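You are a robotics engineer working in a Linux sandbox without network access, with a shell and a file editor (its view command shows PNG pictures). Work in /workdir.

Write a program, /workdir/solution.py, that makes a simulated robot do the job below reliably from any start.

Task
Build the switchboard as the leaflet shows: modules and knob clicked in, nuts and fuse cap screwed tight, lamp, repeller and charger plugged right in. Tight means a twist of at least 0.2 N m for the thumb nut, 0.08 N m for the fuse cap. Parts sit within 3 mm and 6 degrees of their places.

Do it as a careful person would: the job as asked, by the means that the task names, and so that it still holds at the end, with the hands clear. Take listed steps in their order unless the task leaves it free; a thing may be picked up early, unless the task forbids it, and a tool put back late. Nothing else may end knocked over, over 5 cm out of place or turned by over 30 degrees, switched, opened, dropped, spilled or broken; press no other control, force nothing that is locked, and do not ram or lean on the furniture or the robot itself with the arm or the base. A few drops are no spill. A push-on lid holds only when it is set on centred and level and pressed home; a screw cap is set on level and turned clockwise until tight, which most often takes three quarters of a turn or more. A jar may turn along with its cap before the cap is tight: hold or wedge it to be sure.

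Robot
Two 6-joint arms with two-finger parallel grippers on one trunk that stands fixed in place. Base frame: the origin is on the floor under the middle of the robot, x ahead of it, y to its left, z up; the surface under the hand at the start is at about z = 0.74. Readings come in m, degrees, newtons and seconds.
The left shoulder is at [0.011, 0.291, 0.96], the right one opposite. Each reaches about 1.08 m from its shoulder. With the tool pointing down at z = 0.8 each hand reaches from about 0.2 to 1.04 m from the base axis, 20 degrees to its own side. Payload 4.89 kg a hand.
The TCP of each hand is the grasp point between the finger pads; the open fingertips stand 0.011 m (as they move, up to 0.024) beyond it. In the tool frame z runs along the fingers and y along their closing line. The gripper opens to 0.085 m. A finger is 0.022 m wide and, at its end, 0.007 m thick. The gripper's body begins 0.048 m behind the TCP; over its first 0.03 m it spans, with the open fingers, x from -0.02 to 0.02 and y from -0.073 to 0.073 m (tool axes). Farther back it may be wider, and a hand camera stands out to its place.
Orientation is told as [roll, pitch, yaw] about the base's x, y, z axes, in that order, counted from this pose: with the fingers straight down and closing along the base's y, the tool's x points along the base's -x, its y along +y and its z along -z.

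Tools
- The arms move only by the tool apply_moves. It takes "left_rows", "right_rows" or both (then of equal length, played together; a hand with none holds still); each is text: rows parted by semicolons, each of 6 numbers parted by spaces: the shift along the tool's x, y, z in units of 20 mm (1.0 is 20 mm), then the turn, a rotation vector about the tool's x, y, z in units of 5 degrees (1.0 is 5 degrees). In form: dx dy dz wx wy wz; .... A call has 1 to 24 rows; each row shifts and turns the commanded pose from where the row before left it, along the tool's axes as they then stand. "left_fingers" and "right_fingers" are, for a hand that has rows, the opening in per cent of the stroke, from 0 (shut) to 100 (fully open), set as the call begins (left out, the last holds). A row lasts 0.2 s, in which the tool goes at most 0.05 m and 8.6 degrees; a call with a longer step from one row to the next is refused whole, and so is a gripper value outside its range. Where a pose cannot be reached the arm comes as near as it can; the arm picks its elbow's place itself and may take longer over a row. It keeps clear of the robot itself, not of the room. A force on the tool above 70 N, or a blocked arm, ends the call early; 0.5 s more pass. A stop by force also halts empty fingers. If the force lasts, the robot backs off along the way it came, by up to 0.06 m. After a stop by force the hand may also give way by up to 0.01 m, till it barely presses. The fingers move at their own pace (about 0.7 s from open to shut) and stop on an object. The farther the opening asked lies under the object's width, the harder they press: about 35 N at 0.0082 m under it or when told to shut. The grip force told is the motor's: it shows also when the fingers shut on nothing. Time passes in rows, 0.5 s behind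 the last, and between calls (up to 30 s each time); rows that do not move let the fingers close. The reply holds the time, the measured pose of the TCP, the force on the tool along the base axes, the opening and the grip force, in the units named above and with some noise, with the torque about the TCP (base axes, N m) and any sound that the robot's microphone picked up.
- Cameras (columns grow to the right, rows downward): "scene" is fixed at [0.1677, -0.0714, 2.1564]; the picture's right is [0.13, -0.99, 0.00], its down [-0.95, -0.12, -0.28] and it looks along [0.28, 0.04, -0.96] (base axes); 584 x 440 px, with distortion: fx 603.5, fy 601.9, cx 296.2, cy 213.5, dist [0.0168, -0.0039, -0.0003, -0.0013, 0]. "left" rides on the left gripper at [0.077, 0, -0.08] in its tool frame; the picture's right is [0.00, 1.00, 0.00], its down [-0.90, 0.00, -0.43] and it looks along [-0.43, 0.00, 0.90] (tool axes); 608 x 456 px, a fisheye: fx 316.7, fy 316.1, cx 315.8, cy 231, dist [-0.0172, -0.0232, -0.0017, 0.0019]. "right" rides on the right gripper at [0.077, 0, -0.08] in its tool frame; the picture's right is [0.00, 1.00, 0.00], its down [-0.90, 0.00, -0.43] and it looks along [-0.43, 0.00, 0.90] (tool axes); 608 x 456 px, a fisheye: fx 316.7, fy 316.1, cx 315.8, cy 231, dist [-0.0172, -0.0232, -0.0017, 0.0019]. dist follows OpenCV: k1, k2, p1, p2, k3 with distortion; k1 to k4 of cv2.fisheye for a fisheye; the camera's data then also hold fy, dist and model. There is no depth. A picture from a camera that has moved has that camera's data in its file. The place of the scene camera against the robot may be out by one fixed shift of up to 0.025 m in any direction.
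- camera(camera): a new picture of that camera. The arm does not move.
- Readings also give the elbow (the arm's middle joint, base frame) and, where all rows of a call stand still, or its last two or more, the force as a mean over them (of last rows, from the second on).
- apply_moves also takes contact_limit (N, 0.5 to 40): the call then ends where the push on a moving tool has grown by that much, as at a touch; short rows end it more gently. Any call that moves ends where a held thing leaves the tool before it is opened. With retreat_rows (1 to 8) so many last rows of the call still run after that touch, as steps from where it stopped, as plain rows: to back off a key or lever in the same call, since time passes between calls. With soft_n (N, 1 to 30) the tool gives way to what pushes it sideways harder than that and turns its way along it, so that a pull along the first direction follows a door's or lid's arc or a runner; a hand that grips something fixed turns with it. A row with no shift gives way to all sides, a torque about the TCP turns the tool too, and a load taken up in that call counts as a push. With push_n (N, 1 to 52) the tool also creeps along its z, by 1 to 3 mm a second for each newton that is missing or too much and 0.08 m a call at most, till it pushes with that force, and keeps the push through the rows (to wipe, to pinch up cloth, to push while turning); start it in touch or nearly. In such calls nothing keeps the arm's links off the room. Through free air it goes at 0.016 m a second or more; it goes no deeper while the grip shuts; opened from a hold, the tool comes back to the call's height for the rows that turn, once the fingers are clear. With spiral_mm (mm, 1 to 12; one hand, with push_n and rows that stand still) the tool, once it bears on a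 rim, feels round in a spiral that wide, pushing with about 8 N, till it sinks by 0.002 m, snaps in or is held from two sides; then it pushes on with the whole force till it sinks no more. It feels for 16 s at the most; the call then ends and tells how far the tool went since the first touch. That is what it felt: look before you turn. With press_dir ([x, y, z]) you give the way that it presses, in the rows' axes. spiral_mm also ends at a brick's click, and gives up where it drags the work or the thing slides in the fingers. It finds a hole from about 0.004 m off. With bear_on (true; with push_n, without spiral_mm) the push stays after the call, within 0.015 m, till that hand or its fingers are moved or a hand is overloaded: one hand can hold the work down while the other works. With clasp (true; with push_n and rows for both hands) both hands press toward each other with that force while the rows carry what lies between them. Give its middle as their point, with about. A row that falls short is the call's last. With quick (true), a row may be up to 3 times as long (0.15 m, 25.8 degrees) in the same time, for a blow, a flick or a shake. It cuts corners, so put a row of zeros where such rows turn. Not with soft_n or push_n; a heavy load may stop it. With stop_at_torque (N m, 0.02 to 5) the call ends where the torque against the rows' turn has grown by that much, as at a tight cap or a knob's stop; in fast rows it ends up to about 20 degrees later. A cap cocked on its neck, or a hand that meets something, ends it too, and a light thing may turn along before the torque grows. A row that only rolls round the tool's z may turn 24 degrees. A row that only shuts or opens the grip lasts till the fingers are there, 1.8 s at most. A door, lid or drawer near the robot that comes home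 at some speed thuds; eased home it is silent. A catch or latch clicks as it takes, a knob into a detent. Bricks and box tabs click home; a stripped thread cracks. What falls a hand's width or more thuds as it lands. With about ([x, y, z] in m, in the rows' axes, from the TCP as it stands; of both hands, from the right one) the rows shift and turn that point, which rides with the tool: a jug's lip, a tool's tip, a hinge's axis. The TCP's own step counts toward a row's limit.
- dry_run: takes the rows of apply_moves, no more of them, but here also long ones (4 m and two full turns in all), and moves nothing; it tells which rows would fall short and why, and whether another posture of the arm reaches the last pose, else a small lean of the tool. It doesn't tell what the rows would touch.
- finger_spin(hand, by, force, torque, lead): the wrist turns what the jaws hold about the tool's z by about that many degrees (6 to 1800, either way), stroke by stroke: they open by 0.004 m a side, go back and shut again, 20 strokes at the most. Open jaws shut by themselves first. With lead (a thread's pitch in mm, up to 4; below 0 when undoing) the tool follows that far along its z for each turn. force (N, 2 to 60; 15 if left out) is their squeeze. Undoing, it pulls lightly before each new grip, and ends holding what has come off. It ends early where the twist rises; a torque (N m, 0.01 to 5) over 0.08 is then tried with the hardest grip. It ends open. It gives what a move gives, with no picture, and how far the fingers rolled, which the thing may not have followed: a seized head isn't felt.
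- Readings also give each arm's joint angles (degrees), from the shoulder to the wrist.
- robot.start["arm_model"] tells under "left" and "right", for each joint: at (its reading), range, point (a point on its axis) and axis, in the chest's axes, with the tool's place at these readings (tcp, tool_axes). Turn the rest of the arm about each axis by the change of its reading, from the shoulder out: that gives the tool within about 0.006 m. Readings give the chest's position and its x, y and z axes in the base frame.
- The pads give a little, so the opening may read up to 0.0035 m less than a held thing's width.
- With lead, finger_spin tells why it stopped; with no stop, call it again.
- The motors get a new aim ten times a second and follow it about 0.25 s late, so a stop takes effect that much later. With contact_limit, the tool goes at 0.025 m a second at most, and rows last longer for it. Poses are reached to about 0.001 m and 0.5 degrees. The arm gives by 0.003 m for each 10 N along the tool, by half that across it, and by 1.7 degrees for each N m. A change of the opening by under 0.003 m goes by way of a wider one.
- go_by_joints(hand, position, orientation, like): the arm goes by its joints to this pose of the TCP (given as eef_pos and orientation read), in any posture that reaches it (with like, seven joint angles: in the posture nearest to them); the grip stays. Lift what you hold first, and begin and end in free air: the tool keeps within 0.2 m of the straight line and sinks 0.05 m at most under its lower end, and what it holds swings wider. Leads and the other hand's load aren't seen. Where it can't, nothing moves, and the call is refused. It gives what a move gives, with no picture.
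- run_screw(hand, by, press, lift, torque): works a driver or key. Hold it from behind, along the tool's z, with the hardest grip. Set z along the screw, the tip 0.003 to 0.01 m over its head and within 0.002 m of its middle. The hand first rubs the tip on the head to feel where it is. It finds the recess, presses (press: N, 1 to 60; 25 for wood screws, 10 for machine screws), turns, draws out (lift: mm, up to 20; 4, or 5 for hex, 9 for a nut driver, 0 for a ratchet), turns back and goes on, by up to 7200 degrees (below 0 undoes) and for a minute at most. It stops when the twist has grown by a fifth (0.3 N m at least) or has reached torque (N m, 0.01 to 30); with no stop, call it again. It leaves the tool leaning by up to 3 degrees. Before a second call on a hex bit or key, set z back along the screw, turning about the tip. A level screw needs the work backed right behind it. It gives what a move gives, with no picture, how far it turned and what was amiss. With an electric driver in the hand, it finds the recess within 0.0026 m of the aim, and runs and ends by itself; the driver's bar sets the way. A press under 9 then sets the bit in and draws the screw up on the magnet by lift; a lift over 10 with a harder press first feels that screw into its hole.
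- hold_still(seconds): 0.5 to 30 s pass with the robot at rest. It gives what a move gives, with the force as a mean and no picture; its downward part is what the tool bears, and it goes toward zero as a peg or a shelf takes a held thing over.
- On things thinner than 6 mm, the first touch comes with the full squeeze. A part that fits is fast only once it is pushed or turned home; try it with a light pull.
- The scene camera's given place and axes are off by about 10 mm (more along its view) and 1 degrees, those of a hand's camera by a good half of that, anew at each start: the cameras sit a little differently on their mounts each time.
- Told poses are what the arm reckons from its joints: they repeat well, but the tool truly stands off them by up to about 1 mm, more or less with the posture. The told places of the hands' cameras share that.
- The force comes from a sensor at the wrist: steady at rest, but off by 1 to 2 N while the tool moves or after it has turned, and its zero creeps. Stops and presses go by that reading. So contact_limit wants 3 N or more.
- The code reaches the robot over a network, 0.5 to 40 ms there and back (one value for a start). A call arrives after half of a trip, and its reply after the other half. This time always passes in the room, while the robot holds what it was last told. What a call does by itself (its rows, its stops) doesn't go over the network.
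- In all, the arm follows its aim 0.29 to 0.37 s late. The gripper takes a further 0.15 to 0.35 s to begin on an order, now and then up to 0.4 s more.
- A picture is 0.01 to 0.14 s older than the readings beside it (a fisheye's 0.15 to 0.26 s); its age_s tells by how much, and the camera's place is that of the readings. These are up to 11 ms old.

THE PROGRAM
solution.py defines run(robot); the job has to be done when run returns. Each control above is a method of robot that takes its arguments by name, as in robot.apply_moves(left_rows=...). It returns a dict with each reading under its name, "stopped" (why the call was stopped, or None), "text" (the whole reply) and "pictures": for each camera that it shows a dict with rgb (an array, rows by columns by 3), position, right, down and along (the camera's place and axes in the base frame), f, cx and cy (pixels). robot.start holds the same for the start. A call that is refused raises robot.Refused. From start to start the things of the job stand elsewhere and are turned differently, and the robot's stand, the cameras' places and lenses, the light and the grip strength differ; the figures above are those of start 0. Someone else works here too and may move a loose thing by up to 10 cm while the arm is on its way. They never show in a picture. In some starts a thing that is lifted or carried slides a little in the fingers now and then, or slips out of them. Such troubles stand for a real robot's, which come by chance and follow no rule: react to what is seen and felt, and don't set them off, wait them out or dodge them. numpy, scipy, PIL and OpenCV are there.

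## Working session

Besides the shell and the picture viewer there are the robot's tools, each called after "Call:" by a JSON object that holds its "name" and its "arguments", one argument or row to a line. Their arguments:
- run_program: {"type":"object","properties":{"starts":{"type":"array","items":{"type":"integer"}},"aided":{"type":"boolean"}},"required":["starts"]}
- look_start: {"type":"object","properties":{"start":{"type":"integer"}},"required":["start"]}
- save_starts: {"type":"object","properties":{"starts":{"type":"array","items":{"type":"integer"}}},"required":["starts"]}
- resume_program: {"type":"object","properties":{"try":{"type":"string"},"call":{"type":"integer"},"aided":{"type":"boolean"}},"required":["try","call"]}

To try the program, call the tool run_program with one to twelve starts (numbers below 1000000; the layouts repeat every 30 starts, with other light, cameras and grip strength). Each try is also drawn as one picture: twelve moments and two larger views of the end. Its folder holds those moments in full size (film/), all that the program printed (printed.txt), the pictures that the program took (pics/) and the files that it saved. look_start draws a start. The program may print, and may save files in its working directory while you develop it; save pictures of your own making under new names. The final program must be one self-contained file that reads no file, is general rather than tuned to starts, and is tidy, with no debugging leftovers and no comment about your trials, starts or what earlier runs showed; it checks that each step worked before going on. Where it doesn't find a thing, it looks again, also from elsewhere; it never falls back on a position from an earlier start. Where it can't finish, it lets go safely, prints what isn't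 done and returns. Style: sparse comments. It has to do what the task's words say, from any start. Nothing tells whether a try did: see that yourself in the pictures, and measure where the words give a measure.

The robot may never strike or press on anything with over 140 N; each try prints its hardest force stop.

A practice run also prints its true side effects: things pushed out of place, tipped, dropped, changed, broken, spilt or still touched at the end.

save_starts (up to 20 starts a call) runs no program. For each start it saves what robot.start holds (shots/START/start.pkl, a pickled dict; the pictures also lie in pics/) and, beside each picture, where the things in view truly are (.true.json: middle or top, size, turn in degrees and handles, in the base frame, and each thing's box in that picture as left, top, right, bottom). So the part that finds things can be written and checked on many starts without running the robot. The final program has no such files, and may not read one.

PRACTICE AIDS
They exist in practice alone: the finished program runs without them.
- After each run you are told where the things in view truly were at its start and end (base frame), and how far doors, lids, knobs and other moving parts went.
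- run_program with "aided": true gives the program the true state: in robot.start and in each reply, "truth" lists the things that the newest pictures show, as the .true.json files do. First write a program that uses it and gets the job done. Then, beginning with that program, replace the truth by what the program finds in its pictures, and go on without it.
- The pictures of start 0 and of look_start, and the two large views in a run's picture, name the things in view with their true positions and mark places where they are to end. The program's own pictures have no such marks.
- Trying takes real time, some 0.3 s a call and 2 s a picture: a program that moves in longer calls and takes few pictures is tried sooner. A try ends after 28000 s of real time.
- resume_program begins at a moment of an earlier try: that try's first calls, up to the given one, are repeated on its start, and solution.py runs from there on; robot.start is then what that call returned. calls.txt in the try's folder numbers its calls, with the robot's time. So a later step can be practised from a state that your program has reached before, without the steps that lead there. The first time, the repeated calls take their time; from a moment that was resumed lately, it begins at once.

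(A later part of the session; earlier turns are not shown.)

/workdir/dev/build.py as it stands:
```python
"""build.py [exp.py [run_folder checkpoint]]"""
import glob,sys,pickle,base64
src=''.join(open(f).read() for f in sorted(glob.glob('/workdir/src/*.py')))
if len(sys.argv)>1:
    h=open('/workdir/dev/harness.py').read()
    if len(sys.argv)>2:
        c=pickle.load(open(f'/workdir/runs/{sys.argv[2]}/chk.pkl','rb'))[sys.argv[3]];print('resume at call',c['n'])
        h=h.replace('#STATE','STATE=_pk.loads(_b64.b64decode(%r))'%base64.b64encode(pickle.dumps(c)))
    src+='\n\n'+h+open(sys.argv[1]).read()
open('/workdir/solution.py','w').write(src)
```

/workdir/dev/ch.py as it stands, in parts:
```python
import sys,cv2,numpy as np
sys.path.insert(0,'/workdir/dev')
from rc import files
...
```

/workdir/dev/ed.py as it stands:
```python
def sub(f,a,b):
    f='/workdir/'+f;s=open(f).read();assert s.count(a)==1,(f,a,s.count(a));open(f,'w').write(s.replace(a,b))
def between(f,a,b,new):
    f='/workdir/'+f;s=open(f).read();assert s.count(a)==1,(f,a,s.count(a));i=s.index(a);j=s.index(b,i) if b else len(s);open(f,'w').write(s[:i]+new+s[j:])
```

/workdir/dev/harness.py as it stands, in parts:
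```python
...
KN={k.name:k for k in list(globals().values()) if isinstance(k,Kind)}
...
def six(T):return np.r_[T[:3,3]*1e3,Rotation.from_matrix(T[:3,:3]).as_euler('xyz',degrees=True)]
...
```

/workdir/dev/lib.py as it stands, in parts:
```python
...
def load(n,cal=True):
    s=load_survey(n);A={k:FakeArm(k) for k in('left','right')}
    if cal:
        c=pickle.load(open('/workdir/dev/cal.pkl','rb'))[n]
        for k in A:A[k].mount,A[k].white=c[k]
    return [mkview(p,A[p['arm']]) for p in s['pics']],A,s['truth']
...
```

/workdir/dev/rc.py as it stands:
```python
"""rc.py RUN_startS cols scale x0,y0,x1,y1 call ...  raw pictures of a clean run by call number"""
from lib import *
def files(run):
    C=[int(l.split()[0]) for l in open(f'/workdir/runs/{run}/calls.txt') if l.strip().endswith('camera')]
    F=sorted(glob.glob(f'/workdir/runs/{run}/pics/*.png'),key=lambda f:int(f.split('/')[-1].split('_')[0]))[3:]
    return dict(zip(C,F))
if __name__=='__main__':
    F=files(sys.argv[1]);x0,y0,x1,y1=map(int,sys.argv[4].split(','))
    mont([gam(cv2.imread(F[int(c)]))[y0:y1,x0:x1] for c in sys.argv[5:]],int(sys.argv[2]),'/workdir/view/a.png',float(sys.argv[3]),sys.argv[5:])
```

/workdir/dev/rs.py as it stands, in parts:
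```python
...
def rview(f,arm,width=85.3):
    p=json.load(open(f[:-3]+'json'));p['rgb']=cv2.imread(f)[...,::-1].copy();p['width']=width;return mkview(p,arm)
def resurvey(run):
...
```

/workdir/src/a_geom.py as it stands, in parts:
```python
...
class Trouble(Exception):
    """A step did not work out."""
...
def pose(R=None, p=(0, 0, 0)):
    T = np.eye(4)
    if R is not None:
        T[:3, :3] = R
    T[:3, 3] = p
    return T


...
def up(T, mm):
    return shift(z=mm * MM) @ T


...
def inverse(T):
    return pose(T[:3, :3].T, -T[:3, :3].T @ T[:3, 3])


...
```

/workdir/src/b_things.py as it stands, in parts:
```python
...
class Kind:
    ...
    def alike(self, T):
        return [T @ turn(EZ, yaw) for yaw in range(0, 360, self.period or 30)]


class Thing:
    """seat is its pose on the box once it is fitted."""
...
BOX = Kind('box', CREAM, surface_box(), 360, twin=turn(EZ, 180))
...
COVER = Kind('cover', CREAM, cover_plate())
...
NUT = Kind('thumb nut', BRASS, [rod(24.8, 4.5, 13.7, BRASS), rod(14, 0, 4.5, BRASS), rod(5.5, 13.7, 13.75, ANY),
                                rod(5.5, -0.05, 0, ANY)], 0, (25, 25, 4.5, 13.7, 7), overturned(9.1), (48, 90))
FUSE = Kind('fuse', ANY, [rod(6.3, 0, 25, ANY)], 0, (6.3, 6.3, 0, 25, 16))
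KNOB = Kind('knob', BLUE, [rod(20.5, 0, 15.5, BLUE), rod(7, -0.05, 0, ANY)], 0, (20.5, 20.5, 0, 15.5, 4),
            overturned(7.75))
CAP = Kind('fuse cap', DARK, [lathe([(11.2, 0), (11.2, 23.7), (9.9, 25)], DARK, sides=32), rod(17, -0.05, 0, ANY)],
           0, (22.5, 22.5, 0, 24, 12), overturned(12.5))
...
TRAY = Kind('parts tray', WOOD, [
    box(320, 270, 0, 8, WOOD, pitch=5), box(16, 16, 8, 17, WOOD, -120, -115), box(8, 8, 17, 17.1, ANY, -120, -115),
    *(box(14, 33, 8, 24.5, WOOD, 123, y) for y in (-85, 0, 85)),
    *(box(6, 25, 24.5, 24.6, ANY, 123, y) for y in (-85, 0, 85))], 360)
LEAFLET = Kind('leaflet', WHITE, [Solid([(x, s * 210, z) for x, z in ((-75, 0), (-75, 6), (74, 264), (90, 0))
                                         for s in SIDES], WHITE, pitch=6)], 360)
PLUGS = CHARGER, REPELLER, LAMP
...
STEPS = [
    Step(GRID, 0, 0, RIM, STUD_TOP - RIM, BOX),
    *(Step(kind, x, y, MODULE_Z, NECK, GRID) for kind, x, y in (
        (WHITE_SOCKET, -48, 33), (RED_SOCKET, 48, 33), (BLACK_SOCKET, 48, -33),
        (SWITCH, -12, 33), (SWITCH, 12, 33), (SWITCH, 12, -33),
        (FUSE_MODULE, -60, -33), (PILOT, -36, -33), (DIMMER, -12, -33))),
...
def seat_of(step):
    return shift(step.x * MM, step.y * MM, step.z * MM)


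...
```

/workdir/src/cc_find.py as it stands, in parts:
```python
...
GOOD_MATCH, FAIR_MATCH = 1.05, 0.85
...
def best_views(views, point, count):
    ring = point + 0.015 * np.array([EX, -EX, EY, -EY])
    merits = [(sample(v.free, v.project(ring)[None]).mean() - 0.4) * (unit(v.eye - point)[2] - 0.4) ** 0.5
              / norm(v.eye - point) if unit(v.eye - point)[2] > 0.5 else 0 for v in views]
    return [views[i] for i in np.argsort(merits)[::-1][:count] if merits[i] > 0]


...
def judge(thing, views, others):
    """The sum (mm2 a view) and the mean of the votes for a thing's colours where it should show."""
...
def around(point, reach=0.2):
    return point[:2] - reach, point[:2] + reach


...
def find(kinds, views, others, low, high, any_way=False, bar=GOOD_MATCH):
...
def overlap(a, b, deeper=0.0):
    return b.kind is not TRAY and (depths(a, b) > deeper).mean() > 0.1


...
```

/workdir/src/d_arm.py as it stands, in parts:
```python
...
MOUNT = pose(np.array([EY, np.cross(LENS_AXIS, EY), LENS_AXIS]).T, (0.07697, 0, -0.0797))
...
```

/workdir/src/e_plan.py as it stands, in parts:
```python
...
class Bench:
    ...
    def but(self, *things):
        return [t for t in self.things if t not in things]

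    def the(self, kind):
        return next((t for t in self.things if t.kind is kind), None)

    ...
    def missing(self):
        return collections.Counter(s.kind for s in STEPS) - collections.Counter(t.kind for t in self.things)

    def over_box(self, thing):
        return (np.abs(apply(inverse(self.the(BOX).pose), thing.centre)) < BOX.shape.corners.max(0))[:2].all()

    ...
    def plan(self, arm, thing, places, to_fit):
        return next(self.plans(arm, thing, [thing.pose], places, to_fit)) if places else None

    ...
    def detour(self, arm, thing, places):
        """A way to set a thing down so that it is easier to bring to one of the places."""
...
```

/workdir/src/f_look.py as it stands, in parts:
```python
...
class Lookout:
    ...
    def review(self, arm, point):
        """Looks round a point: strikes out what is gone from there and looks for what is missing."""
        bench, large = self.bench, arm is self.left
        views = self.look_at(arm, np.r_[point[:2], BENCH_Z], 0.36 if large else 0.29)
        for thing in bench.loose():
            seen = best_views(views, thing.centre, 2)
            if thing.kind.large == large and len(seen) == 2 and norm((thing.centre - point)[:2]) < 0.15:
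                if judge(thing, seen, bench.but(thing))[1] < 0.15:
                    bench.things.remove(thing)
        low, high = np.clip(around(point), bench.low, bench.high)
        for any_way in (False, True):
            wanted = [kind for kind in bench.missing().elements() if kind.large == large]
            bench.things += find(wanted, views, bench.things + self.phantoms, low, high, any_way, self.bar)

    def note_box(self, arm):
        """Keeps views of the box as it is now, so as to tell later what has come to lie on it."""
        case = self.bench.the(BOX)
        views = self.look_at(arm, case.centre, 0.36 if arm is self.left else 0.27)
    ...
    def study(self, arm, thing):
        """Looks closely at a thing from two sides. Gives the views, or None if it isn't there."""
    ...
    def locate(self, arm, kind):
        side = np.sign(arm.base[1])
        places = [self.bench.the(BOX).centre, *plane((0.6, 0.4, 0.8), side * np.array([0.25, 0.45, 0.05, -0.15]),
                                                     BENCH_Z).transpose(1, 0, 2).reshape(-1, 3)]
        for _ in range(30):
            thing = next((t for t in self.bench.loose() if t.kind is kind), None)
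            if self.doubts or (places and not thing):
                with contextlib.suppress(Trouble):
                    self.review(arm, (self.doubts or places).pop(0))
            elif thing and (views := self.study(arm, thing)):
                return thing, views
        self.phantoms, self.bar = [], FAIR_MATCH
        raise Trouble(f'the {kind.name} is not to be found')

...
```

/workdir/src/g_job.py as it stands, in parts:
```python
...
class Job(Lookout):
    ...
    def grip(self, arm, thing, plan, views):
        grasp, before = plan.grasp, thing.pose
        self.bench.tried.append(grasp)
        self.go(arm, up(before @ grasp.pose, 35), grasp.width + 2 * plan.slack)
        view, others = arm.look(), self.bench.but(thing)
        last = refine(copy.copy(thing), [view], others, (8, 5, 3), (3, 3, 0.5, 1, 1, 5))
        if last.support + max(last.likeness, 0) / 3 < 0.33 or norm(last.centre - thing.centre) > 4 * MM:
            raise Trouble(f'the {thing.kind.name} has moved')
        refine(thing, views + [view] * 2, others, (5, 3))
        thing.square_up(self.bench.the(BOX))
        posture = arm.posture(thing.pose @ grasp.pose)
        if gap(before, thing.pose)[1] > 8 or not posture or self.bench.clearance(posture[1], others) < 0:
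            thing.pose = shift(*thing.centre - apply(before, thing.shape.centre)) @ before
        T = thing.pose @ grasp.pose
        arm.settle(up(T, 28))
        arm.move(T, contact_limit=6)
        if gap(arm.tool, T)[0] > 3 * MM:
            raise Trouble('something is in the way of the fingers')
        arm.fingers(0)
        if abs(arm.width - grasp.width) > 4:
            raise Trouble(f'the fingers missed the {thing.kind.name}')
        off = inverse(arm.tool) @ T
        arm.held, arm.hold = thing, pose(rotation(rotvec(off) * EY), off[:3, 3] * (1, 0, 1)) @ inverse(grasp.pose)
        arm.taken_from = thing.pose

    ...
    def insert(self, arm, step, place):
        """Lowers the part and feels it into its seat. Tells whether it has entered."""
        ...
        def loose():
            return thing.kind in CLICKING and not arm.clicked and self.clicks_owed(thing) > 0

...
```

```bash
cd /workdir && cat > dev/t31.py <<'EOF'
from rs import *
j,F=resurvey('048_start313');b=j.bench
D=KN['dimmer']
b.things=[t for t in b.things if t.kind in (BOX,TRAY,LEAFLET,COVER,NUT,CAP,KNOB,FUSE,*PLUGS)]
for s in STEPS[:10]:
    if s.kind is not D:
        t=Thing(s.kind,b.the(BOX).pose@seat_of(s));t.seat=seat_of(s);b.things.append(t)
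def show(tag):print(tag,[(t.kind.name,six(t.pose).round().tolist()) for t in b.loose() if t.kind in(CAP,D,NUT)],dict((k.name,n) for k,n in b.missing().items()))
def aimed(V):
    p=json.load(open(F[V][:-3]+'json'));a=np.array(p['along']);e=np.array(p['position']);return e+a*(.74-e[2])/a[2]
show('start')
for c in 340,344,348,352,356:
    V=[rview(F[k],j.right) for k in(c,c+2)];j.look_at=lambda *a:list(V)
    j.review(j.right,aimed(c));show(c)
V=[rview(F[k],j.right) for k in(360,362)]
d=b.the(D)
if d:
    j.study(j.right,d);show('study')
    step=[s for s in STEPS if s.kind is D][0];places=D.alike(b.the(BOX).pose@seat_of(step))
    p=b.plan(j.right,d,places,True) or b.detour(j.right,d,places);print(p and (p.cost,p.slack,six(d.pose@p.grasp.pose)))
    print(overlap(d,b.the(CAP)) if b.the(CAP) else None)
p=json.load(open(F[364][:-3]+'json'));print(six(pose(np.array([p['right'],p['down'],p['along']]).T,p['position'])@inverse(MOUNT)))
EOF
python dev/t31.py; sed -n '/^def overlap(/,/^def /p' src/*.py; sed -n 364,376p runs/048_start313/calls.txt
```

```text
start [('thumb nut', [411.0, -238.0, 740.0, -1.0, 0.0, -0.0]), ('thumb nut', [523.0, -226.0, 748.0, -2.0, 1.0, 1.0]), ('fuse cap', [387.0, -182.0, 740.0, -1.0, -1.0, -1.0])] {'dimmer': 1}
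340 [('thumb nut', [411.0, -238.0, 740.0, -1.0, 0.0, -0.0]), ('thumb nut', [523.0, -226.0, 748.0, -2.0, 1.0, 1.0]), ('fuse cap', [387.0, -182.0, 740.0, -1.0, -1.0, -1.0])] {'dimmer': 1}
344 [('thumb nut', [411.0, -238.0, 740.0, -1.0, 0.0, -0.0]), ('thumb nut', [523.0, -226.0, 748.0, -2.0, 1.0, 1.0]), ('fuse cap', [387.0, -182.0, 740.0, -1.0, -1.0, -1.0])] {'dimmer': 1}
348 [('thumb nut', [411.0, -238.0, 740.0, -1.0, 0.0, -0.0]), ('thumb nut', [523.0, -226.0, 748.0, -2.0, 1.0, 1.0]), ('fuse cap', [387.0, -182.0, 740.0, -1.0, -1.0, -1.0])] {'dimmer': 1}
352 [('thumb nut', [411.0, -238.0, 740.0, -1.0, 0.0, -0.0]), ('thumb nut', [523.0, -226.0, 748.0, -2.0, 1.0, 1.0]), ('fuse cap', [387.0, -182.0, 740.0, -1.0, -1.0, -1.0])] {'dimmer': 1}
356 [('thumb nut', [411.0, -238.0, 740.0, -1.0, 0.0, -0.0]), ('thumb nut', [523.0, -226.0, 748.0, -2.0, 1.0, 1.0]), ('fuse cap', [387.0, -182.0, 740.0, -1.0, -1.0, -1.0])] {'dimmer': 1}
[ 399.98 -202.68  800.13 -179.88  -39.57  127.56]
def overlap(a, b, deeper=0.0):
    return b.kind is not TRAY and (depths(a, b) > deeper).mean() > 0.1


def borne(thing, others):
364 779.2 s camera
365 780.2 s apply_moves
366 781.6 s apply_moves
367 782.7 s apply_moves
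368 784.3 s apply_moves
369 785.9 s apply_moves
370 786.8 s apply_moves
371 788.9 s apply_moves
372 794.5 s apply_moves
373 795.4 s apply_moves
374 795.4 s camera
375 799.4 s apply_moves
376 799.4 s camera
```

```bash
cd /workdir && grep -c "in the way" runs/0[34]*/log.txt | grep -v ":0"; grep -c "not to be found" runs/04*/log.txt | grep -v ":0"; grep -n "GOOD_MATCH" src/*.py; sed -n '/^def around(/,/^def /p;/^def plausible(/,/^def /p;/^def best_views(/,/^def /p' src/*.py
cat > dev/t32.py <<'EOF'
from rs import *
j,F=resurvey('048_start313');b=j.bench
V=[rview(F[c],j.right) for c in sorted(F)[7:13]]
print([(t.kind.name,round(judge(t,best_views(V,t.centre,2),b.but(t))[1],2)) for t in b.loose() if not t.kind.large])
cap=b.the(CAP)
b.things=[t for t in b.things if t.kind in (BOX,TRAY,LEAFLET,NUT,CAP,KNOB,FUSE,*PLUGS)]
V=[rview(F[c],j.right) for c in(356,358)]
D=KN['dimmer'];d=find([D],V,b.but(cap),*around(np.array([.4,-.25,.74])))
print(judge(cap,V,b.but(cap)+d),judge(d[0],V,b.things),overlap(cap,d[0]),overlap(d[0],cap))
EOF
python dev/t32.py
```

```text
runs/035_start110/log.txt:1
runs/042_start1026/log.txt:3
runs/042_start1030/log.txt:3
runs/042_start1045/log.txt:2
runs/041_start1016/log.txt:1
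runs/042_start1027/log.txt:2
runs/042_start1030/log.txt:1
runs/042_start1045/log.txt:1
src/cc_find.py:7:GOOD_MATCH, FAIR_MATCH = 1.05, 0.85
src/cc_find.py:174:def find(kinds, views, others, low, high, any_way=False, bar=GOOD_MATCH):
src/f_look.py:17:        self.box_in_doubt, self.noted, self.bar = False, None, GOOD_MATCH
src/g_job.py:255:        self.noted, self.bar, arm.clicked = None, GOOD_MATCH, False
def best_views(views, point, count):
    ring = point + 0.015 * np.array([EX, -EX, EY, -EY])
    merits = [(sample(v.free, v.project(ring)[None]).mean() - 0.4) * (unit(v.eye - point)[2] - 0.4) ** 0.5
              / norm(v.eye - point) if unit(v.eye - point)[2] > 0.5 else 0 for v in views]
    return [views[i] for i in np.argsort(merits)[::-1][:count] if merits[i] > 0]


def unexplained(view, things):
def plausible(things, bar):
    good = [t for t in things if min(t.likeness, t.support) > bar / 3 and t.likeness + t.support > bar]
    return sorted(good, key=lambda t: -t.merit)


def tell_from_twin(thing, views, others):
def around(point, reach=0.2):
    return point[:2] - reach, point[:2] + reach


def lines(low, high, pitch):
[('red socket', np.float64(0.85)), ('repeller', np.float64(0.83)), ('lamp', np.float64(0.82)), ('thumb nut', np.float64(0.81)), ('thumb nut', np.float64(0.8)), ('white socket', np.float64(0.85)), ('switch', np.float64(0.86)), ('switch', np.float64(0.77)), ('dimmer', np.float64(0.86)), ('pilot light', np.float64(0.76)), ('fuse module', np.float64(0.84)), ('switch', np.float64(0.82)), ('knob', np.float64(0.84)), ('black socket', np.float64(0.76)), ('charger', np.float64(0.82)), ('fuse cap', np.float64(0.74)), ('fuse', np.float64(0.96))]
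(np.float64(160.7377795464243), np.float64(0.46869083859413957)) (np.float64(563.1366059644729), np.float64(0.5221079963044413)) True True
```

```bash
cd /workdir && python - <<'EOF'
import sys;sys.path.insert(0,'/workdir/dev')
from ed import sub
sub('src/f_look.py',"self.box_in_doubt, self.noted, self.bar = False, None, GOOD_MATCH","self.box_in_doubt, self.wary, self.noted, self.bar = False, False, None, GOOD_MATCH")
sub('src/f_look.py','''        """Looks round a point: strikes out what is gone from there and looks for what is missing."""
        bench, large = self.bench, arm is self.left
''','''        """Looks round a point: strikes out what is gone from there and looks for what is missing.

        When wary, it also looks afresh for what matches poorly, and keeps that only if nothing better turns up.
        """
        bench, large, unsure = self.bench, arm is self.left, []
''')
sub('src/f_look.py','''                if judge(thing, seen, bench.but(thing))[1] < 0.15:
                    bench.things.remove(thing)
''','''                likeness = judge(thing, seen, bench.but(thing))[1]
                if likeness < 0.15:
                    bench.things.remove(thing)
                elif self.wary and likeness < 0.6 and not bench.over_box(thing):
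                    unsure.append(thing)
        bench.things = bench.but(*unsure)
''')
sub('src/f_look.py','''low, high, any_way, self.bar)
''','''low, high, any_way, self.bar)
        for thing in unsure:
            if bench.missing()[thing.kind] and not any(overlap(thing, t) for t in bench.loose()):
                bench.things.append(thing)
''')
sub('src/f_look.py',"self.phantoms, self.bar = [], FAIR_MATCH","self.phantoms, self.wary, self.bar = [], True, FAIR_MATCH")
sub('src/g_job.py',"self.noted, self.bar, arm.clicked = None, GOOD_MATCH, False","self.wary, self.noted, self.bar, arm.clicked = False, None, GOOD_MATCH, False")
sub('src/g_job.py','''            raise Trouble('something is in the way of the fingers')
''','''            if not self.bench.over_box(thing):
                self.wary = True
                self.doubts.append(thing.centre)
            raise Trouble('something is in the way of the fingers')
''')
EOF
diff -r bak/src045 src; awk 'length>120' src/*.py
cat > dev/t33.py <<'EOF'
from rs import *
D=KN['dimmer']
for case in 'not found','blocked':
    j,F=resurvey('048_start313');b=j.bench;j.wary=True
    b.things=[t for t in b.things if t.kind in (BOX,TRAY,LEAFLET,COVER,NUT,CAP,KNOB,FUSE,*PLUGS)]
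    for s in STEPS[:10]:
        if s.kind is not D:
            t=Thing(s.kind,b.the(BOX).pose@seat_of(s));t.seat=seat_of(s);b.things.append(t)
    def show(tag):print(tag,[(t.kind.name,six(t.pose).round().tolist()) for t in b.loose() if t.kind in(CAP,D,NUT)],dict((k.name,n) for k,n in b.missing().items()))
    def use(c):
        V=[rview(F[k],j.right) for k in(c,c+2)];j.look_at=lambda *a:list(V)
        p=json.load(open(F[c][:-3]+'json'));a=np.array(p['along']);e=np.array(p['position']);return V,e+a*(.74-e[2])/a[2]
    if case=='blocked':
        V,pt=use(356);b.things+=find([D],V,b.but(b.the(CAP)),*around(pt))
    else:j.bar=FAIR_MATCH
    for c in (356,) if case=='blocked' else (348,352,356):
        j.review(j.right,use(c)[1])
    show(case)
    use(360);d=b.the(D);j.study(j.right,d)
    step=[s for s in STEPS if s.kind is D][0];places=D.alike(b.the(BOX).pose@seat_of(step))
    p=b.plan(j.right,d,places,True) or b.detour(j.right,d,places);print('plan',p and (p.cost,p.slack,six(d.pose@p.grasp.pose)))
EOF
python dev/t33.py; cat dev/e0.py; cat dev/e11.py; cat dev/harness.py | head -90
```

```text
diff -r bak/src045/f_look.py src/f_look.py
17c17
<         self.box_in_doubt, self.noted, self.bar = False, None, GOOD_MATCH
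---
>         self.box_in_doubt, self.wary, self.noted, self.bar = False, False, None, GOOD_MATCH
98,99c98,102
<         """Looks round a point: strikes out what is gone from there and looks for what is missing."""
<         bench, large = self.bench, arm is self.left
---
>         """Looks round a point: strikes out what is gone from there and looks for what is missing.
> 
>         When wary, it also looks afresh for what matches poorly, and keeps that only if nothing better turns up.
>         """
>         bench, large, unsure = self.bench, arm is self.left, []
104c107,108
<                 if judge(thing, seen, bench.but(thing))[1] < 0.15:
---
>                 likeness = judge(thing, seen, bench.but(thing))[1]
>                 if likeness < 0.15:
105a110,112
>                 elif self.wary and likeness < 0.6 and not bench.over_box(thing):
>                     unsure.append(thing)
>         bench.things = bench.but(*unsure)
109a117,119
>         for thing in unsure:
>             if bench.missing()[thing.kind] and not any(overlap(thing, t) for t in bench.loose()):
>                 bench.things.append(thing)
183c193
<         self.phantoms, self.bar = [], FAIR_MATCH
---
>         self.phantoms, self.wary, self.bar = [], True, FAIR_MATCH
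diff -r bak/src045/g_job.py src/g_job.py
43a44,46
>             if not self.bench.over_box(thing):
>                 self.wary = True
>                 self.doubts.append(thing.centre)
255c258
<         self.noted, self.bar, arm.clicked = None, GOOD_MATCH, False
---
>         self.wary, self.noted, self.bar, arm.clicked = False, None, GOOD_MATCH, False
not found [('thumb nut', [411.0, -238.0, 740.0, -1.0, 0.0, -0.0]), ('thumb nut', [523.0, -226.0, 748.0, -2.0, 1.0, 1.0]), ('dimmer', [377.0, -173.0, 749.0, -8.0, -87.0, 136.0]), ('fuse cap', [358.0, -207.0, 739.0, -0.0, -0.0, -7.0])] {}
plan (np.float64(3.366163512152997), 6, array([ 407.23, -212.55,  764.31,  180.  ,  -60.  ,  127.56]))
blocked [('thumb nut', [411.0, -238.0, 740.0, -1.0, 0.0, -0.0]), ('thumb nut', [523.0, -226.0, 748.0, -2.0, 1.0, 1.0]), ('dimmer', [377.0, -173.0, 749.0, -8.0, -87.0, 136.0]), ('fuse cap', [358.0, -207.0, 739.0, -0.0, -0.0, -7.0])] {}
plan (np.float64(3.366163512152997), 6, array([ 407.23, -212.55,  764.31,  180.  ,  -60.  ,  127.56]))
# lying fuse: reduced job, the harness lays the fuse down three times
STRICT=True
def _work(j):
    if j.done:return
    for i in(0,7,8,10):
        s=STEPS[i];arm=j.left if s.kind.large else j.right
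        j.carry_out(arm,s)
        if i!=7:j.park(arm)
    arm=j.right;b=j.bench;rng=np.random.default_rng(int(j.robot.start['pictures']['scene']['rgb'].sum()));s=STEPS[13];out=[]
    for k in range(3):
        if s in j.done:
            t=j.done.pop(s);t.seat=None;views=j.look_at(arm,t.centre,.19)
        else:t,views=j.locate(arm,FUSE)
        plan=b.plan(arm,t,[up(t.pose,30)],True);j.grip(arm,t,plan,views);arm.lift(40)
        spot=b.stops(arm,t,[np.eye(4)])[0][:3,3]+np.r_[rng.uniform(-.02,.02,2),.055]
        j.go(arm,next(T for T in (tool_at(spot,rng.uniform(-150,150),30) for _ in range(99)) if b.ways(arm,T,30,[3],b.but(t))));arm.held=None;arm.fingers(30);arm.lift(40)
        b.things.remove(t);j.doubts.append(spot);event('LAID');n=len(EVENTS)
        j.carry_out(arm,s);out.append(len(EVENTS)-n);print('ok',out[-1],end='; ')
Job.work=_work
import pickle as _pk, time as _time, base64 as _b64, traceback as _tb
np.set_printoptions(precision=2,suppress=True,linewidth=170)
STATE=None;STRICT=False
#STATE
KN={k.name:k for k in list(globals().values()) if isinstance(k,Kind)}
PICS=[];CHK={};LOGF=open('log.txt','w')
def six(T):return np.r_[T[:3,3]*1e3,Rotation.from_matrix(T[:3,:3]).as_euler('xyz',degrees=True)]
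class Spy:
    place=None
    def __init__(s,r):
        s.r=r;s.n=STATE['n'] if STATE else 0;s.start=STATE['start'] if STATE else r.start;s.truth=None;s.loud=False;s.Refused=r.Refused
    def __getattr__(s,name):
        def f(**k):
            o=getattr(s.r,name)(**k);s.n+=1
            if o.get('truth'):s.truth=o['truth']
            h=k.get('hand') or ('left' if 'left_rows' in k else 'right')
            if name!='camera':
                extra=[l for l in o['text'].split('\n') if l.strip() and not l.startswith(('clock','left_','right_','chest','stops so')) and 'joints allow' not in l]
                line=f"{s.n} t{o['clock']:.0f} {h[0]} {name if name!='apply_moves' else ''} { {a:(b.count(';')+1 if 'rows' in a else np.round(b,2).tolist()) for a,b in k.items() if a!='hand'} } p{np.array(o[h+'_eef_pos'])*1e3} o{o[h+'_orientation']} F{o[h+'_force']} M{o[h+'_torque']} w{o[h+'_grip_width']*1e3:.1f} g{o[h+'_finger_force']} {extra or ''}"
            else:line=f'{s.n} camera {k} pic {len(PICS)}'
            print(line,file=LOGF,flush=True)
            if s.loud:print(line)
            return o
        return f
_vi=View.__init__
def _vinit(v,p,a):_vi(v,p,a);v.picture={k:x for k,x in p.items() if k!='rgb'}
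View.__init__=_vinit
_look=Arm.look
def _l(arm):
    v=_look(arm);p={k:x for k,x in v.picture.items() if k!='rgb'};p.update(tool=arm.tool.copy(),arm=arm.name,width=arm.width,call=arm.robot.n,mount=arm.mount,white=arm.white,truth=arm.robot.truth,
      things=[(t.kind.name,arm.tool@arm.hold if t is arm.held else t.pose.copy()) for t in JOB.bench.things],held=JOB.bench.things.index(arm.held) if arm.held else None);v.number=len(PICS);PICS.append(p);return v
Arm.look=_l
def checkpoint(name):
    j=JOB;st={k:v for k,v in j.robot.start.items() if k not in('truth',)};st['pictures']={c:{k:v for k,v in p.items() if k!='rgb'} for c,p in st['pictures'].items()}
    CHK[name]=dict(n=j.robot.n,start=st,things=[(t.kind.name,{k:copy.deepcopy(v) for k,v in vars(t).items() if k not in('kind','shape','tried')}) for t in j.bench.things],lim=(j.bench.low,j.bench.high),done={STEPS.index(s):j.bench.things.index(t) for s,t in j.done.items()},
        arms={a.name:({k:copy.deepcopy(v) for k,v in vars(a).items() if k not in('robot','held','reply','lost')},j.bench.things.index(a.held) if a.held else None) for a in(j.left,j.right)})
    print('CHK',name,j.robot.n,file=LOGF,flush=True)
def begin(robot):
    global JOB,SPY
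    SPY=Spy(robot);JOB=j=Job(SPY)
    if STATE:
        for n,d in STATE['things']:t=Thing(KN[n],d['pose']);vars(t).update(d);j.bench.things.append(t)
        j.bench.low=STATE["lim"][0];j.done={STEPS[s]:j.bench.things[t] for s,t in STATE['done'].items()}
        for a in(j.left,j.right):d,h=STATE['arms'][a.name];vars(a).update(d);a.held=None if h is None else j.bench.things[h]
    return j
def note(*a):print('#',*a,file=LOGF,flush=True)
def f1(v):return ' '.join('%.1f'%x for x in v)
def wrapm(C,name,after=None,before=None):
    f=getattr(C,name)
    def g(*a,**k):
        if before:before(*a,**k)
        t0=_time.process_time();r=f(*a,**k)
        if after:after(r,*a,**k)
        if _time.process_time()-t0>20 and name in('plan','detour','review'):note('slow',name,round(_time.process_time()-t0))
        return r
    setattr(C,name,g)
import sys as _sys
_fit=fit
def fit(shape,start,views,*a,**k):
    T,s=_fit(shape,start,views,*a,**k);c=_sys._getframe(1).f_code.co_name
    if c in('check_hold','sight_box','take_aim','calibrate'):
        ax=k.get('axes');ax=start if ax is None else pose(ax[:3,:3],start[:3,3]);note(' fit',c,[v.number for v in views],f1(six(inverse(ax)@T@inverse(start)@ax)),'s%.2f'%s)
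    return T,s
_refine=refine
def refine(t,views,*a,**k):
    P=t.pose;_refine(t,views,*a,**k);c=_sys._getframe(1).f_code.co_name
    if c in('study','grip','sits'):note(' refine',c,t.kind.name,[v.number for v in views],f1(six(inverse(P)@t.pose)),'s%.2f l%.2f'%(t.support,t.likeness))
    return t
EVENTS=[]
def event(s):EVENTS.append(f'{SPY.n}:{s}');note('EVENT',s)
def _plan(p,*a):note(' plan',p and ('cost %.2f lean %.0f w%s slack %s/%s'%(p.cost,angle(p.grasp.pose[:3,2],-EZ),p.grasp.width,p.slack,p.leaving_slack),f1(six(p.grasp.pose)),f1(six(p.place))))
wrapm(Bench,'plan',_plan)
wrapm(Bench,'detour',lambda r,b,arm,t,p:event('detour '+t.kind.name+' FAILS'*(not r)))
wrapm(Job,'attempt',before=lambda j,arm,s:(note('STEP',STEPS.index(s),s.kind.name),checkpoint(f's{STEPS.index(s)}') if f's{STEPS.index(s)}' not in CHK else 0))
wrapm(Job,'recover',before=lambda j,arm:event('TROUBLE '+str(_sys.exc_info()[1])[:110]))
wrapm(Job,'insert',lambda r,j,arm,s,p:(note(' insert',r,'clicked'*arm.clicked,f1(six(inverse(p)@arm.tool@arm.hold))),r or event('no entry '+s.kind.name)),lambda j,arm,s,p:setattr(SPY,'place',(arm,p)))
_co=Job.attempt
def _att(j,arm,s,N=collections.Counter()):
    N[s]+=1
    if len(EVENTS)>2 and len({e.split(':')[1] for e in EVENTS[-3:]})==1 and 'TROUBLE' in EVENTS[-1]:raise RuntimeError('same trouble thrice')
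    if any('not to be found' in e for e in EVENTS[-1:]) and STRICT:raise RuntimeError('not found thrice')
    return _co(j,arm,s)
Job.attempt=_att
import warnings;warnings.simplefilter('ignore',UserWarning)
wrapm(Job,'let_go',before=lambda *a:setattr(SPY,'place',None))
wrapm(Job,'prod',lambda r,j,arm,t:event('prod %s -> %d'%(t.kind.name,j.left.clicks+j.right.clicks)))
wrapm(Job,'sits',lambda r,j,t,*a:r or event('does not sit '+t.kind.name))
wrapm(Lookout,'review',lambda r,j,arm,p:event('review %s -> %d things'%(f1(p*1e3),len(j.bench.things))))
wrapm(Lookout,'study',lambda r,j,arm,t:note(' study',t.kind.name,f1(six(t.pose))) if r else event('gone '+t.kind.name))
_ff=find_fallen
```

```bash
cd /workdir && python dev/build.py && cp solution.py bak/solution049.py && cp -r src bak/src049 && diff bak/solution047.py solution.py | grep -c '^[<>]' && python -c "
import importlib.util as u;s=u.spec_from_file_location('s','/workdir/solution.py');m=u.module_from_spec(s);s.loader.exec_module(m);print(m.run)"
```

```text
25
<function run at 0x7f18261b6160>
```

Call:
{"name": "run_program", "arguments": {
  "starts": [347,349,351,355,356,358,361,364]
}}

```text
start 347: the program ran to its end; ended at 1669 s after 603 calls; force stops 0; side effects: none; picture: runs/049_start347/film.png
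truly, at the start (base frame, m): surface box middle [0.527, 0.034, 0.777], turned 13.0 degrees; module grid middle [0.541, 0.355, 0.759], turned -102.0 degrees; cover plate middle [0.702, 0.321, 0.772], turned -102.0 degrees; cartridge fuse middle [0.481, -0.408, 0.752], turned -178.0 degrees; socket module middle [0.688, -0.17, 0.764], turned -90.0 degrees; switch module middle [0.603, -0.155, 0.766], turned -90.0 degrees; switch module middle [0.603, -0.199, 0.766], turned -90.0 degrees; socket module middle [0.688, -0.245, 0.764], turned -90.0 degrees; fuse module middle [0.603, -0.243, 0.77], turned -90.0 degrees; pilot module middle [0.603, -0.287, 0.765], turned -90.0 degrees; dimmer module middle [0.551, -0.353, 0.771], turned -51.0 degrees; switch module middle [0.599, -0.427, 0.758], turned 109.0 degrees; socket module middle [0.688, -0.32, 0.764], turned -90.0 degrees; thumb nut middle [0.49, -0.131, 0.755], turned 97.0 degrees; thumb nut middle [0.523, -0.225, 0.755], turned -90.0 degrees; fuse cap middle [0.492, -0.314, 0.76], turned -1.0 degrees
truly, at the end (base frame, m): surface box middle [0.528, 0.034, 0.777], turned 13.0 degrees; module grid middle [0.527, 0.033, 0.792], turned 13.0 degrees; cover plate middle [0.527, 0.033, 0.81], turned -167.0 degrees; socket module middle [0.473, 0.055, 0.794], turned 12.0 degrees; switch module middle [0.532, 0.068, 0.795], turned -167.0 degrees; switch module middle [0.508, 0.062, 0.795], turned -167.0 degrees; socket module middle [0.567, 0.076, 0.794], turned 13.0 degrees; fuse module middle [0.476, -0.012, 0.8], turned -167.0 degrees; pilot module middle [0.499, -0.007, 0.795], turned -167.0 degrees; dimmer module middle [0.523, -0.002, 0.8], turned 13.0 degrees; switch module middle [0.546, 0.003, 0.795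], turned -167.0 degrees; socket module middle [0.581, 0.011, 0.794], turned 13.0 degrees; thumb nut middle [0.615, 0.054, 0.812], turned 43.0 degrees; thumb nut middle [0.44, 0.014, 0.812], turned -82.0 degrees; fuse cap middle [0.476, -0.012, 0.828], turned -1.0 degrees; dimmer knob middle [0.523, -0.002, 0.821], turned -165.0 degrees
All parts are fitted.

start 349: the program ran to its end; ended at 1747 s after 634 calls; force stops 0; side effects: none; picture: runs/049_start349/film.png
truly, at the start (base frame, m): surface box middle [0.607, 0.035, 0.777], turned -150.0 degrees; module grid middle [0.526, 0.36, 0.755], turned 36.0 degrees; cover plate middle [0.772, 0.346, 0.772], turned -88.0 degrees; cartridge fuse middle [0.56, -0.485, 0.752], turned -94.0 degrees; socket module middle [0.738, -0.17, 0.764], turned -90.0 degrees; switch module middle [0.653, -0.155, 0.766], turned -90.0 degrees; switch module middle [0.653, -0.199, 0.766], turned -90.0 degrees; socket module middle [0.738, -0.245, 0.764], turned -90.0 degrees; fuse module middle [0.653, -0.243, 0.77], turned -90.0 degrees; pilot module middle [0.653, -0.287, 0.765], turned -90.0 degrees; dimmer module middle [0.643, -0.344, 0.771], turned -157.0 degrees; switch module middle [0.653, -0.489, 0.758], turned -174.0 degrees; socket module middle [0.769, -0.363, 0.764], turned -106.0 degrees; thumb nut middle [0.534, -0.147, 0.755], turned 135.0 degrees; thumb nut middle [0.537, -0.215, 0.755], turned 177.0 degrees; fuse cap middle [0.59, -0.363, 0.76], turned -147.0 degrees
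truly, at the end (base frame, m): surface box middle [0.606, 0.035, 0.777], turned -150.0 degrees; module grid middle [0.606, 0.034, 0.792], turned -150.0 degrees; cover plate middle [0.606, 0.034, 0.81], turned -150.0 degrees; socket module middle [0.664, 0.03, 0.794], turned -150.0 degrees; switch module middle [0.612, 0.0, 0.795], turned -150.0 degrees; switch module middle [0.633, 0.012, 0.795], turned -150.0 degrees; socket module middle [0.581, -0.019, 0.794], turned -150.0 degrees; fuse module middle [0.641, 0.093, 0.8], turned -149.0 degrees; pilot module middle [0.62, 0.081, 0.794], turned 31.0 degrees; dimmer module middle [0.6, 0.068, 0.8], turned -149.0 degrees; switch module middle [0.579, 0.057, 0.795], turned 30.0 degrees; socket module middle [0.548, 0.038, 0.794], turned -150.0 degrees; thumb nut middle [0.683, 0.08, 0.812], turned 83.0 degrees; thumb nut middle [0.528, -0.011, 0.812], turned 124.0 degrees; fuse cap middle [0.641, 0.093, 0.827], turned -87.0 degrees; dimmer knob middle [0.6, 0.068, 0.821], turned -113.0 degrees
All parts are fitted.

start 351: the program ran to its end; ended at 1610 s after 603 calls; force stops 0; side effects: none; picture: runs/049_start351/film.png
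truly, at the start (base frame, m): surface box middle [0.579, -0.014, 0.777], turned -24.0 degrees; module grid middle [0.482, 0.345, 0.756], turned -152.0 degrees; cover plate middle [0.687, 0.319, 0.772], turned -93.0 degrees; cartridge fuse middle [0.41, -0.474, 0.752], turned 75.0 degrees; socket module middle [0.688, -0.199, 0.764], turned -134.0 degrees; switch module middle [0.608, -0.193, 0.766], turned 4.0 degrees; switch module middle [0.603, -0.249, 0.766], turned -90.0 degrees; socket module middle [0.688, -0.295, 0.764], turned -90.0 degrees; fuse module middle [0.603, -0.293, 0.77], turned -90.0 degrees; pilot module middle [0.603, -0.337, 0.765], turned -90.0 degrees; dimmer module middle [0.626, -0.38, 0.771], turned -89.0 degrees; switch module middle [0.596, -0.49, 0.758], turned -64.0 degrees; socket module middle [0.688, -0.37, 0.764], turned -90.0 degrees; thumb nut middle [0.426, -0.179, 0.747], turned 30.0 degrees; thumb nut middle [0.505, -0.293, 0.755], turned 76.0 degrees; fuse cap middle [0.523, -0.365, 0.76], turned -90.0 degrees
truly, at the end (base frame, m): surface box middle [0.578, -0.015, 0.777], turned -24.0 degrees; module grid middle [0.578, -0.016, 0.792], turned -24.0 degrees; cover plate middle [0.577, -0.016, 0.81], turned 156.0 degrees; cartridge fuse middle [0.51, -0.022, 0.823], turned 166.0 degrees; socket module middle [0.547, 0.034, 0.794], turned -24.0 degrees; switch module middle [0.602, 0.01, 0.795], turned -24.0 degrees; switch module middle [0.576, -0.051, 0.795], turned 156.0 degrees; socket module middle [0.635, -0.005, 0.794], turned -25.0 degrees; fuse module middle [0.51, -0.022, 0.8], turned -23.0 degrees; pilot module middle [0.531, -0.032, 0.795], turned -23.0 degrees; dimmer module middle [0.553, -0.041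, 0.8], turned -24.0 degrees; switch module middle [0.58, 0.019, 0.795], turned -24.0 degrees; socket module middle [0.608, -0.066, 0.794], turned -24.0 degrees; thumb nut middle [0.66, -0.052, 0.812], turned -56.0 degrees; thumb nut middle [0.496, 0.021, 0.812], turned 55.0 degrees; fuse cap middle [0.509, -0.022, 0.827], turned -58.0 degrees
All parts are fitted.

start 355: the program ran to its end; ended at 1788 s after 675 calls; force stops 0; side effects: none; picture: runs/049_start355/film.png
truly, at the start (base frame, m): surface box middle [0.635, 0.039, 0.777], turned 148.0 degrees; module grid middle [0.575, 0.313, 0.756], turned 180.0 degrees; cover plate middle [0.768, 0.349, 0.772], turned -87.0 degrees; cartridge fuse middle [0.529, -0.42, 0.752], turned 59.0 degrees; socket module middle [0.717, -0.171, 0.764], turned -106.0 degrees; switch module middle [0.653, -0.155, 0.766], turned -90.0 degrees; switch module middle [0.625, -0.194, 0.766], turned -88.0 degrees; socket module middle [0.738, -0.245, 0.764], turned -90.0 degrees; fuse module middle [0.653, -0.243, 0.77], turned -90.0 degrees; pilot module middle [0.653, -0.287, 0.765], turned -90.0 degrees; dimmer module middle [0.653, -0.331, 0.771], turned -90.0 degrees; switch module middle [0.628, -0.386, 0.766], turned -12.0 degrees; socket module middle [0.738, -0.32, 0.764], turned -90.0 degrees; thumb nut middle [0.509, -0.218, 0.747], turned 125.0 degrees; thumb nut middle [0.573, -0.225, 0.755], turned -90.0 degrees; fuse cap middle [0.547, -0.334, 0.76], turned 8.0 degrees
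truly, at the end (base frame, m): surface box middle [0.634, 0.038, 0.777], turned 147.0 degrees; module grid middle [0.634, 0.038, 0.792], turned 147.0 degrees; cover plate middle [0.634, 0.038, 0.81], turned 148.0 degrees; cartridge fuse middle [0.702, 0.034, 0.823], turned 117.0 degrees; socket module middle [0.656, -0.016, 0.794], turned -32.0 degrees; switch module middle [0.641, 0.072, 0.795], turned 147.0 degrees; switch module middle [0.626, 0.004, 0.795], turned 147.0 degrees; socket module middle [0.576, 0.036, 0.794], turned -33.0 degrees; fuse module middle [0.702, 0.034, 0.8], turned 147.0 degrees; pilot module middle [0.682, 0.046, 0.794], turned 147.0 degrees; dimmer module middle [0.662, 0.06, 0.8], turned -33.0 degrees; switch module middle [0.606, 0.017, 0.795], turned -32.0 degrees; socket module middle [0.611, 0.091, 0.794], turned -33.0 degrees; thumb nut middle [0.71, -0.011, 0.812], turned 74.0 degrees; thumb nut middle [0.559, 0.086, 0.812], turned -28.0 degrees; fuse cap middle [0.702, 0.034, 0.827], turned -25.0 degrees
All parts are fitted.

start 356: the program ran to its end; ended at 1679 s after 594 calls; force stops 0; side effects: none; picture: runs/049_start356/film.png
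truly, at the start (base frame, m): surface box middle [0.574, -0.078, 0.777], turned 12.0 degrees; module grid middle [0.482, 0.252, 0.756], turned 6.0 degrees; cover plate middle [0.711, 0.194, 0.772], turned -97.0 degrees; cartridge fuse middle [0.542, -0.451, 0.76], turned 57.0 degrees; socket module middle [0.677, -0.249, 0.764], turned 76.0 degrees; switch module middle [0.603, -0.255, 0.766], turned -90.0 degrees; switch module middle [0.603, -0.299, 0.766], turned -90.0 degrees; socket module middle [0.688, -0.345, 0.764], turned -90.0 degrees; fuse module middle [0.603, -0.343, 0.77], turned -90.0 degrees; pilot module middle [0.603, -0.387, 0.765], turned -90.0 degrees; dimmer module middle [0.603, -0.431, 0.771], turned -90.0 degrees; switch module middle [0.594, -0.481, 0.766], turned -144.0 degrees; socket module middle [0.688, -0.42, 0.764], turned -90.0 degrees; thumb nut middle [0.392, -0.306, 0.747], turned 95.0 degrees; thumb nut middle [0.523, -0.325, 0.755], turned -90.0 degrees; fuse cap middle [0.485, -0.389, 0.76], turned 111.0 degrees
truly, at the end (base frame, m): surface box middle [0.573, -0.078, 0.777], turned 12.0 degrees; module grid middle [0.573, -0.078, 0.792], turned 12.0 degrees; cover plate middle [0.573, -0.078, 0.81], turned 12.0 degrees; cartridge fuse middle [0.521, -0.123, 0.823], turned 117.0 degrees; socket module middle [0.519, -0.056, 0.794], turned 12.0 degrees; switch module middle [0.591, -0.108, 0.795], turned -168.0 degrees; switch module middle [0.555, -0.048, 0.795], turned 12.0 degrees; socket module middle [0.613, -0.036, 0.794], turned 12.0 degrees; fuse module middle [0.521, -0.123, 0.8], turned 13.0 degrees; pilot module middle [0.545, -0.118, 0.794], turned 12.0 degrees; dimmer module middle [0.568, -0.112, 0.8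], turned 11.0 degrees; switch module middle [0.578, -0.043, 0.795], turned -168.0 degrees; socket module middle [0.627, -0.1, 0.794], turned 12.0 degrees; thumb nut middle [0.661, -0.06, 0.812], turned 34.0 degrees; thumb nut middle [0.485, -0.097, 0.812], turned -53.0 degrees; fuse cap middle [0.521, -0.123, 0.827], turned 112.0 degrees
All parts are fitted.

start 358: the program ran to its end; ended at 1846 s after 679 calls; force stops 0; side effects: none; picture: runs/049_start358/film.png
truly, at the start (base frame, m): surface box middle [0.547, 0.043, 0.777], turned 14.0 degrees; module grid middle [0.493, 0.347, 0.758], turned 122.0 degrees; cover plate middle [0.719, 0.338, 0.772], turned -93.0 degrees; cartridge fuse middle [0.521, -0.356, 0.76], turned -170.0 degrees; socket module middle [0.707, -0.134, 0.764], turned -103.0 degrees; switch module middle [0.593, -0.135, 0.766], turned -179.0 degrees; switch module middle [0.603, -0.199, 0.766], turned -90.0 degrees; socket module middle [0.688, -0.245, 0.764], turned -90.0 degrees; fuse module middle [0.603, -0.243, 0.77], turned -90.0 degrees; pilot module middle [0.603, -0.287, 0.765], turned -90.0 degrees; dimmer module middle [0.625, -0.331, 0.771], turned 66.0 degrees; switch module middle [0.561, -0.432, 0.762], turned 0.0 degrees; socket module middle [0.688, -0.32, 0.764], turned -90.0 degrees; thumb nut middle [0.532, -0.133, 0.755], turned 54.0 degrees; thumb nut middle [0.477, -0.215, 0.751], turned -124.0 degrees; fuse cap middle [0.523, -0.315, 0.76], turned -90.0 degrees
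truly, at the end (base frame, m): surface box middle [0.546, 0.042, 0.777], turned 13.0 degrees; module grid middle [0.545, 0.042, 0.792], turned 13.0 degrees; cover plate middle [0.546, 0.042, 0.81], turned -167.0 degrees; socket module middle [0.491, 0.063, 0.794], turned -167.0 degrees; switch module middle [0.526, 0.071, 0.795], turned -167.0 degrees; switch module middle [0.55, 0.077, 0.795], turned -167.0 degrees; socket module middle [0.585, 0.085, 0.794], turned 13.0 degrees; fuse module middle [0.495, -0.004, 0.8], turned -166.0 degrees; pilot module middle [0.518, 0.002, 0.794], turned 14.0 degrees; dimmer module middle [0.541, 0.007, 0.8], turned 14.0 degrees; switch module middle [0.565, 0.012, 0.795], turned 13.0 degrees; socket module middle [0.6, 0.02, 0.794], turned 13.0 degrees; thumb nut middle [0.458, 0.021, 0.812], turned 94.0 degrees; thumb nut middle [0.634, 0.062, 0.812], turned -156.0 degrees; fuse cap middle [0.495, -0.005, 0.827], turned -59.0 degrees; dimmer knob middle [0.541, 0.007, 0.821], turned 150.0 degrees
All parts are fitted.

start 361: the program ran to its end; ended at 1618 s after 624 calls; force stops 0; side effects: none; picture: runs/049_start361/film.png
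truly, at the start (base frame, m): surface box middle [0.589, -0.057, 0.777], turned 94.0 degrees; module grid middle [0.484, 0.279, 0.755], turned 14.0 degrees; cover plate middle [0.725, 0.235, 0.772], turned -90.0 degrees; cartridge fuse middle [0.49, -0.497, 0.76], turned -89.0 degrees; socket module middle [0.695, -0.237, 0.764], turned 107.0 degrees; switch module middle [0.531, -0.209, 0.751], turned -88.0 degrees; switch module middle [0.605, -0.277, 0.766], turned -130.0 degrees; socket module middle [0.688, -0.345, 0.764], turned -90.0 degrees; fuse module middle [0.603, -0.343, 0.77], turned -90.0 degrees; pilot module middle [0.603, -0.387, 0.765], turned -90.0 degrees; dimmer module middle [0.603, -0.431, 0.771], turned -90.0 degrees; switch module middle [0.556, -0.537, 0.758], turned -76.0 degrees; socket module middle [0.688, -0.42, 0.764], turned -90.0 degrees; thumb nut middle [0.494, -0.276, 0.755], turned 85.0 degrees; thumb nut middle [0.381, -0.268, 0.747], turned 25.0 degrees; fuse cap middle [0.519, -0.384, 0.76], turned 89.0 degrees
truly, at the end (base frame, m): surface box middle [0.588, -0.056, 0.777], turned 94.0 degrees; module grid middle [0.587, -0.056, 0.792], turned 94.0 degrees; cover plate middle [0.588, -0.056, 0.81], turned -85.0 degrees; socket module middle [0.558, -0.106, 0.794], turned 95.0 degrees; switch module middle [0.62, -0.041, 0.795], turned -86.0 degrees; switch module middle [0.554, -0.046, 0.795], turned -85.0 degrees; socket module middle [0.55, -0.01, 0.794], turned -86.0 degrees; fuse module middle [0.625, -0.113, 0.8], turned 95.0 degrees; pilot module middle [0.623, -0.089, 0.794], turned 95.0 degrees; dimmer module middle [0.621, -0.065, 0.8], turned 95.0 degrees; switch module middle [0.556, -0.07, 0.795],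 turned 95.0 degrees; socket module middle [0.616, -0.005, 0.794], turned -86.0 degrees; thumb nut middle [0.581, 0.034, 0.812], turned 29.0 degrees; thumb nut middle [0.595, -0.146, 0.812], turned 30.0 degrees; fuse cap middle [0.625, -0.113, 0.827], turned 90.0 degrees; dimmer knob middle [0.621, -0.065, 0.821], turned 108.0 degrees
All parts are fitted.

start 364: the program ran to its end; ended at 1753 s after 649 calls; force stops 0; side effects: none; picture: runs/049_start364/film.png
truly, at the start (base frame, m): surface box middle [0.604, 0.047, 0.777], turned -25.0 degrees; module grid middle [0.464, 0.428, 0.752], turned -95.0 degrees; cover plate middle [0.714, 0.348, 0.772], turned -95.0 degrees; cartridge fuse middle [0.495, -0.457, 0.752], turned -77.0 degrees; socket module middle [0.688, -0.17, 0.764], turned -90.0 degrees; switch module middle [0.603, -0.155, 0.766], turned -90.0 degrees; switch module middle [0.603, -0.199, 0.766], turned -90.0 degrees; socket module middle [0.688, -0.245, 0.764], turned -90.0 degrees; fuse module middle [0.603, -0.243, 0.77], turned -90.0 degrees; pilot module middle [0.603, -0.287, 0.765], turned -90.0 degrees; dimmer module middle [0.603, -0.331, 0.771], turned -90.0 degrees; switch module middle [0.638, -0.438, 0.751], turned 142.0 degrees; socket module middle [0.67, -0.316, 0.764], turned 180.0 degrees; thumb nut middle [0.502, -0.187, 0.755], turned -135.0 degrees; thumb nut middle [0.415, -0.158, 0.747], turned 168.0 degrees; fuse cap middle [0.523, -0.315, 0.76], turned -90.0 degrees
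truly, at the end (base frame, m): surface box middle [0.603, 0.045, 0.777], turned -25.0 degrees; module grid middle [0.603, 0.045, 0.792], turned -24.0 degrees; cover plate middle [0.603, 0.046, 0.81], turned 155.0 degrees; cartridge fuse middle [0.535, 0.04, 0.823], turned 11.0 degrees; socket module middle [0.573, 0.095, 0.794], turned -24.0 degrees; switch module middle [0.628, 0.071, 0.795], turned 156.0 degrees; switch module middle [0.606, 0.081, 0.795], turned 155.0 degrees; socket module middle [0.66, 0.055, 0.794], turned -24.0 degrees; fuse module middle [0.535, 0.04, 0.8], turned 156.0 degrees; pilot module middle [0.557, 0.031, 0.794], turned -24.0 degrees; dimmer module middle [0.578, 0.02, 0.8], turned -24.0 degrees; switch module middle [0.6, 0.011, 0.795], turned 156.0 degrees; socket module middle [0.633, -0.005, 0.794], turned 155.0 degrees; thumb nut middle [0.521, 0.083, 0.812], turned 173.0 degrees; thumb nut middle [0.685, 0.008, 0.812], turned 101.0 degrees; fuse cap middle [0.535, 0.04, 0.827], turned -90.0 degrees
All parts are fitted.
```

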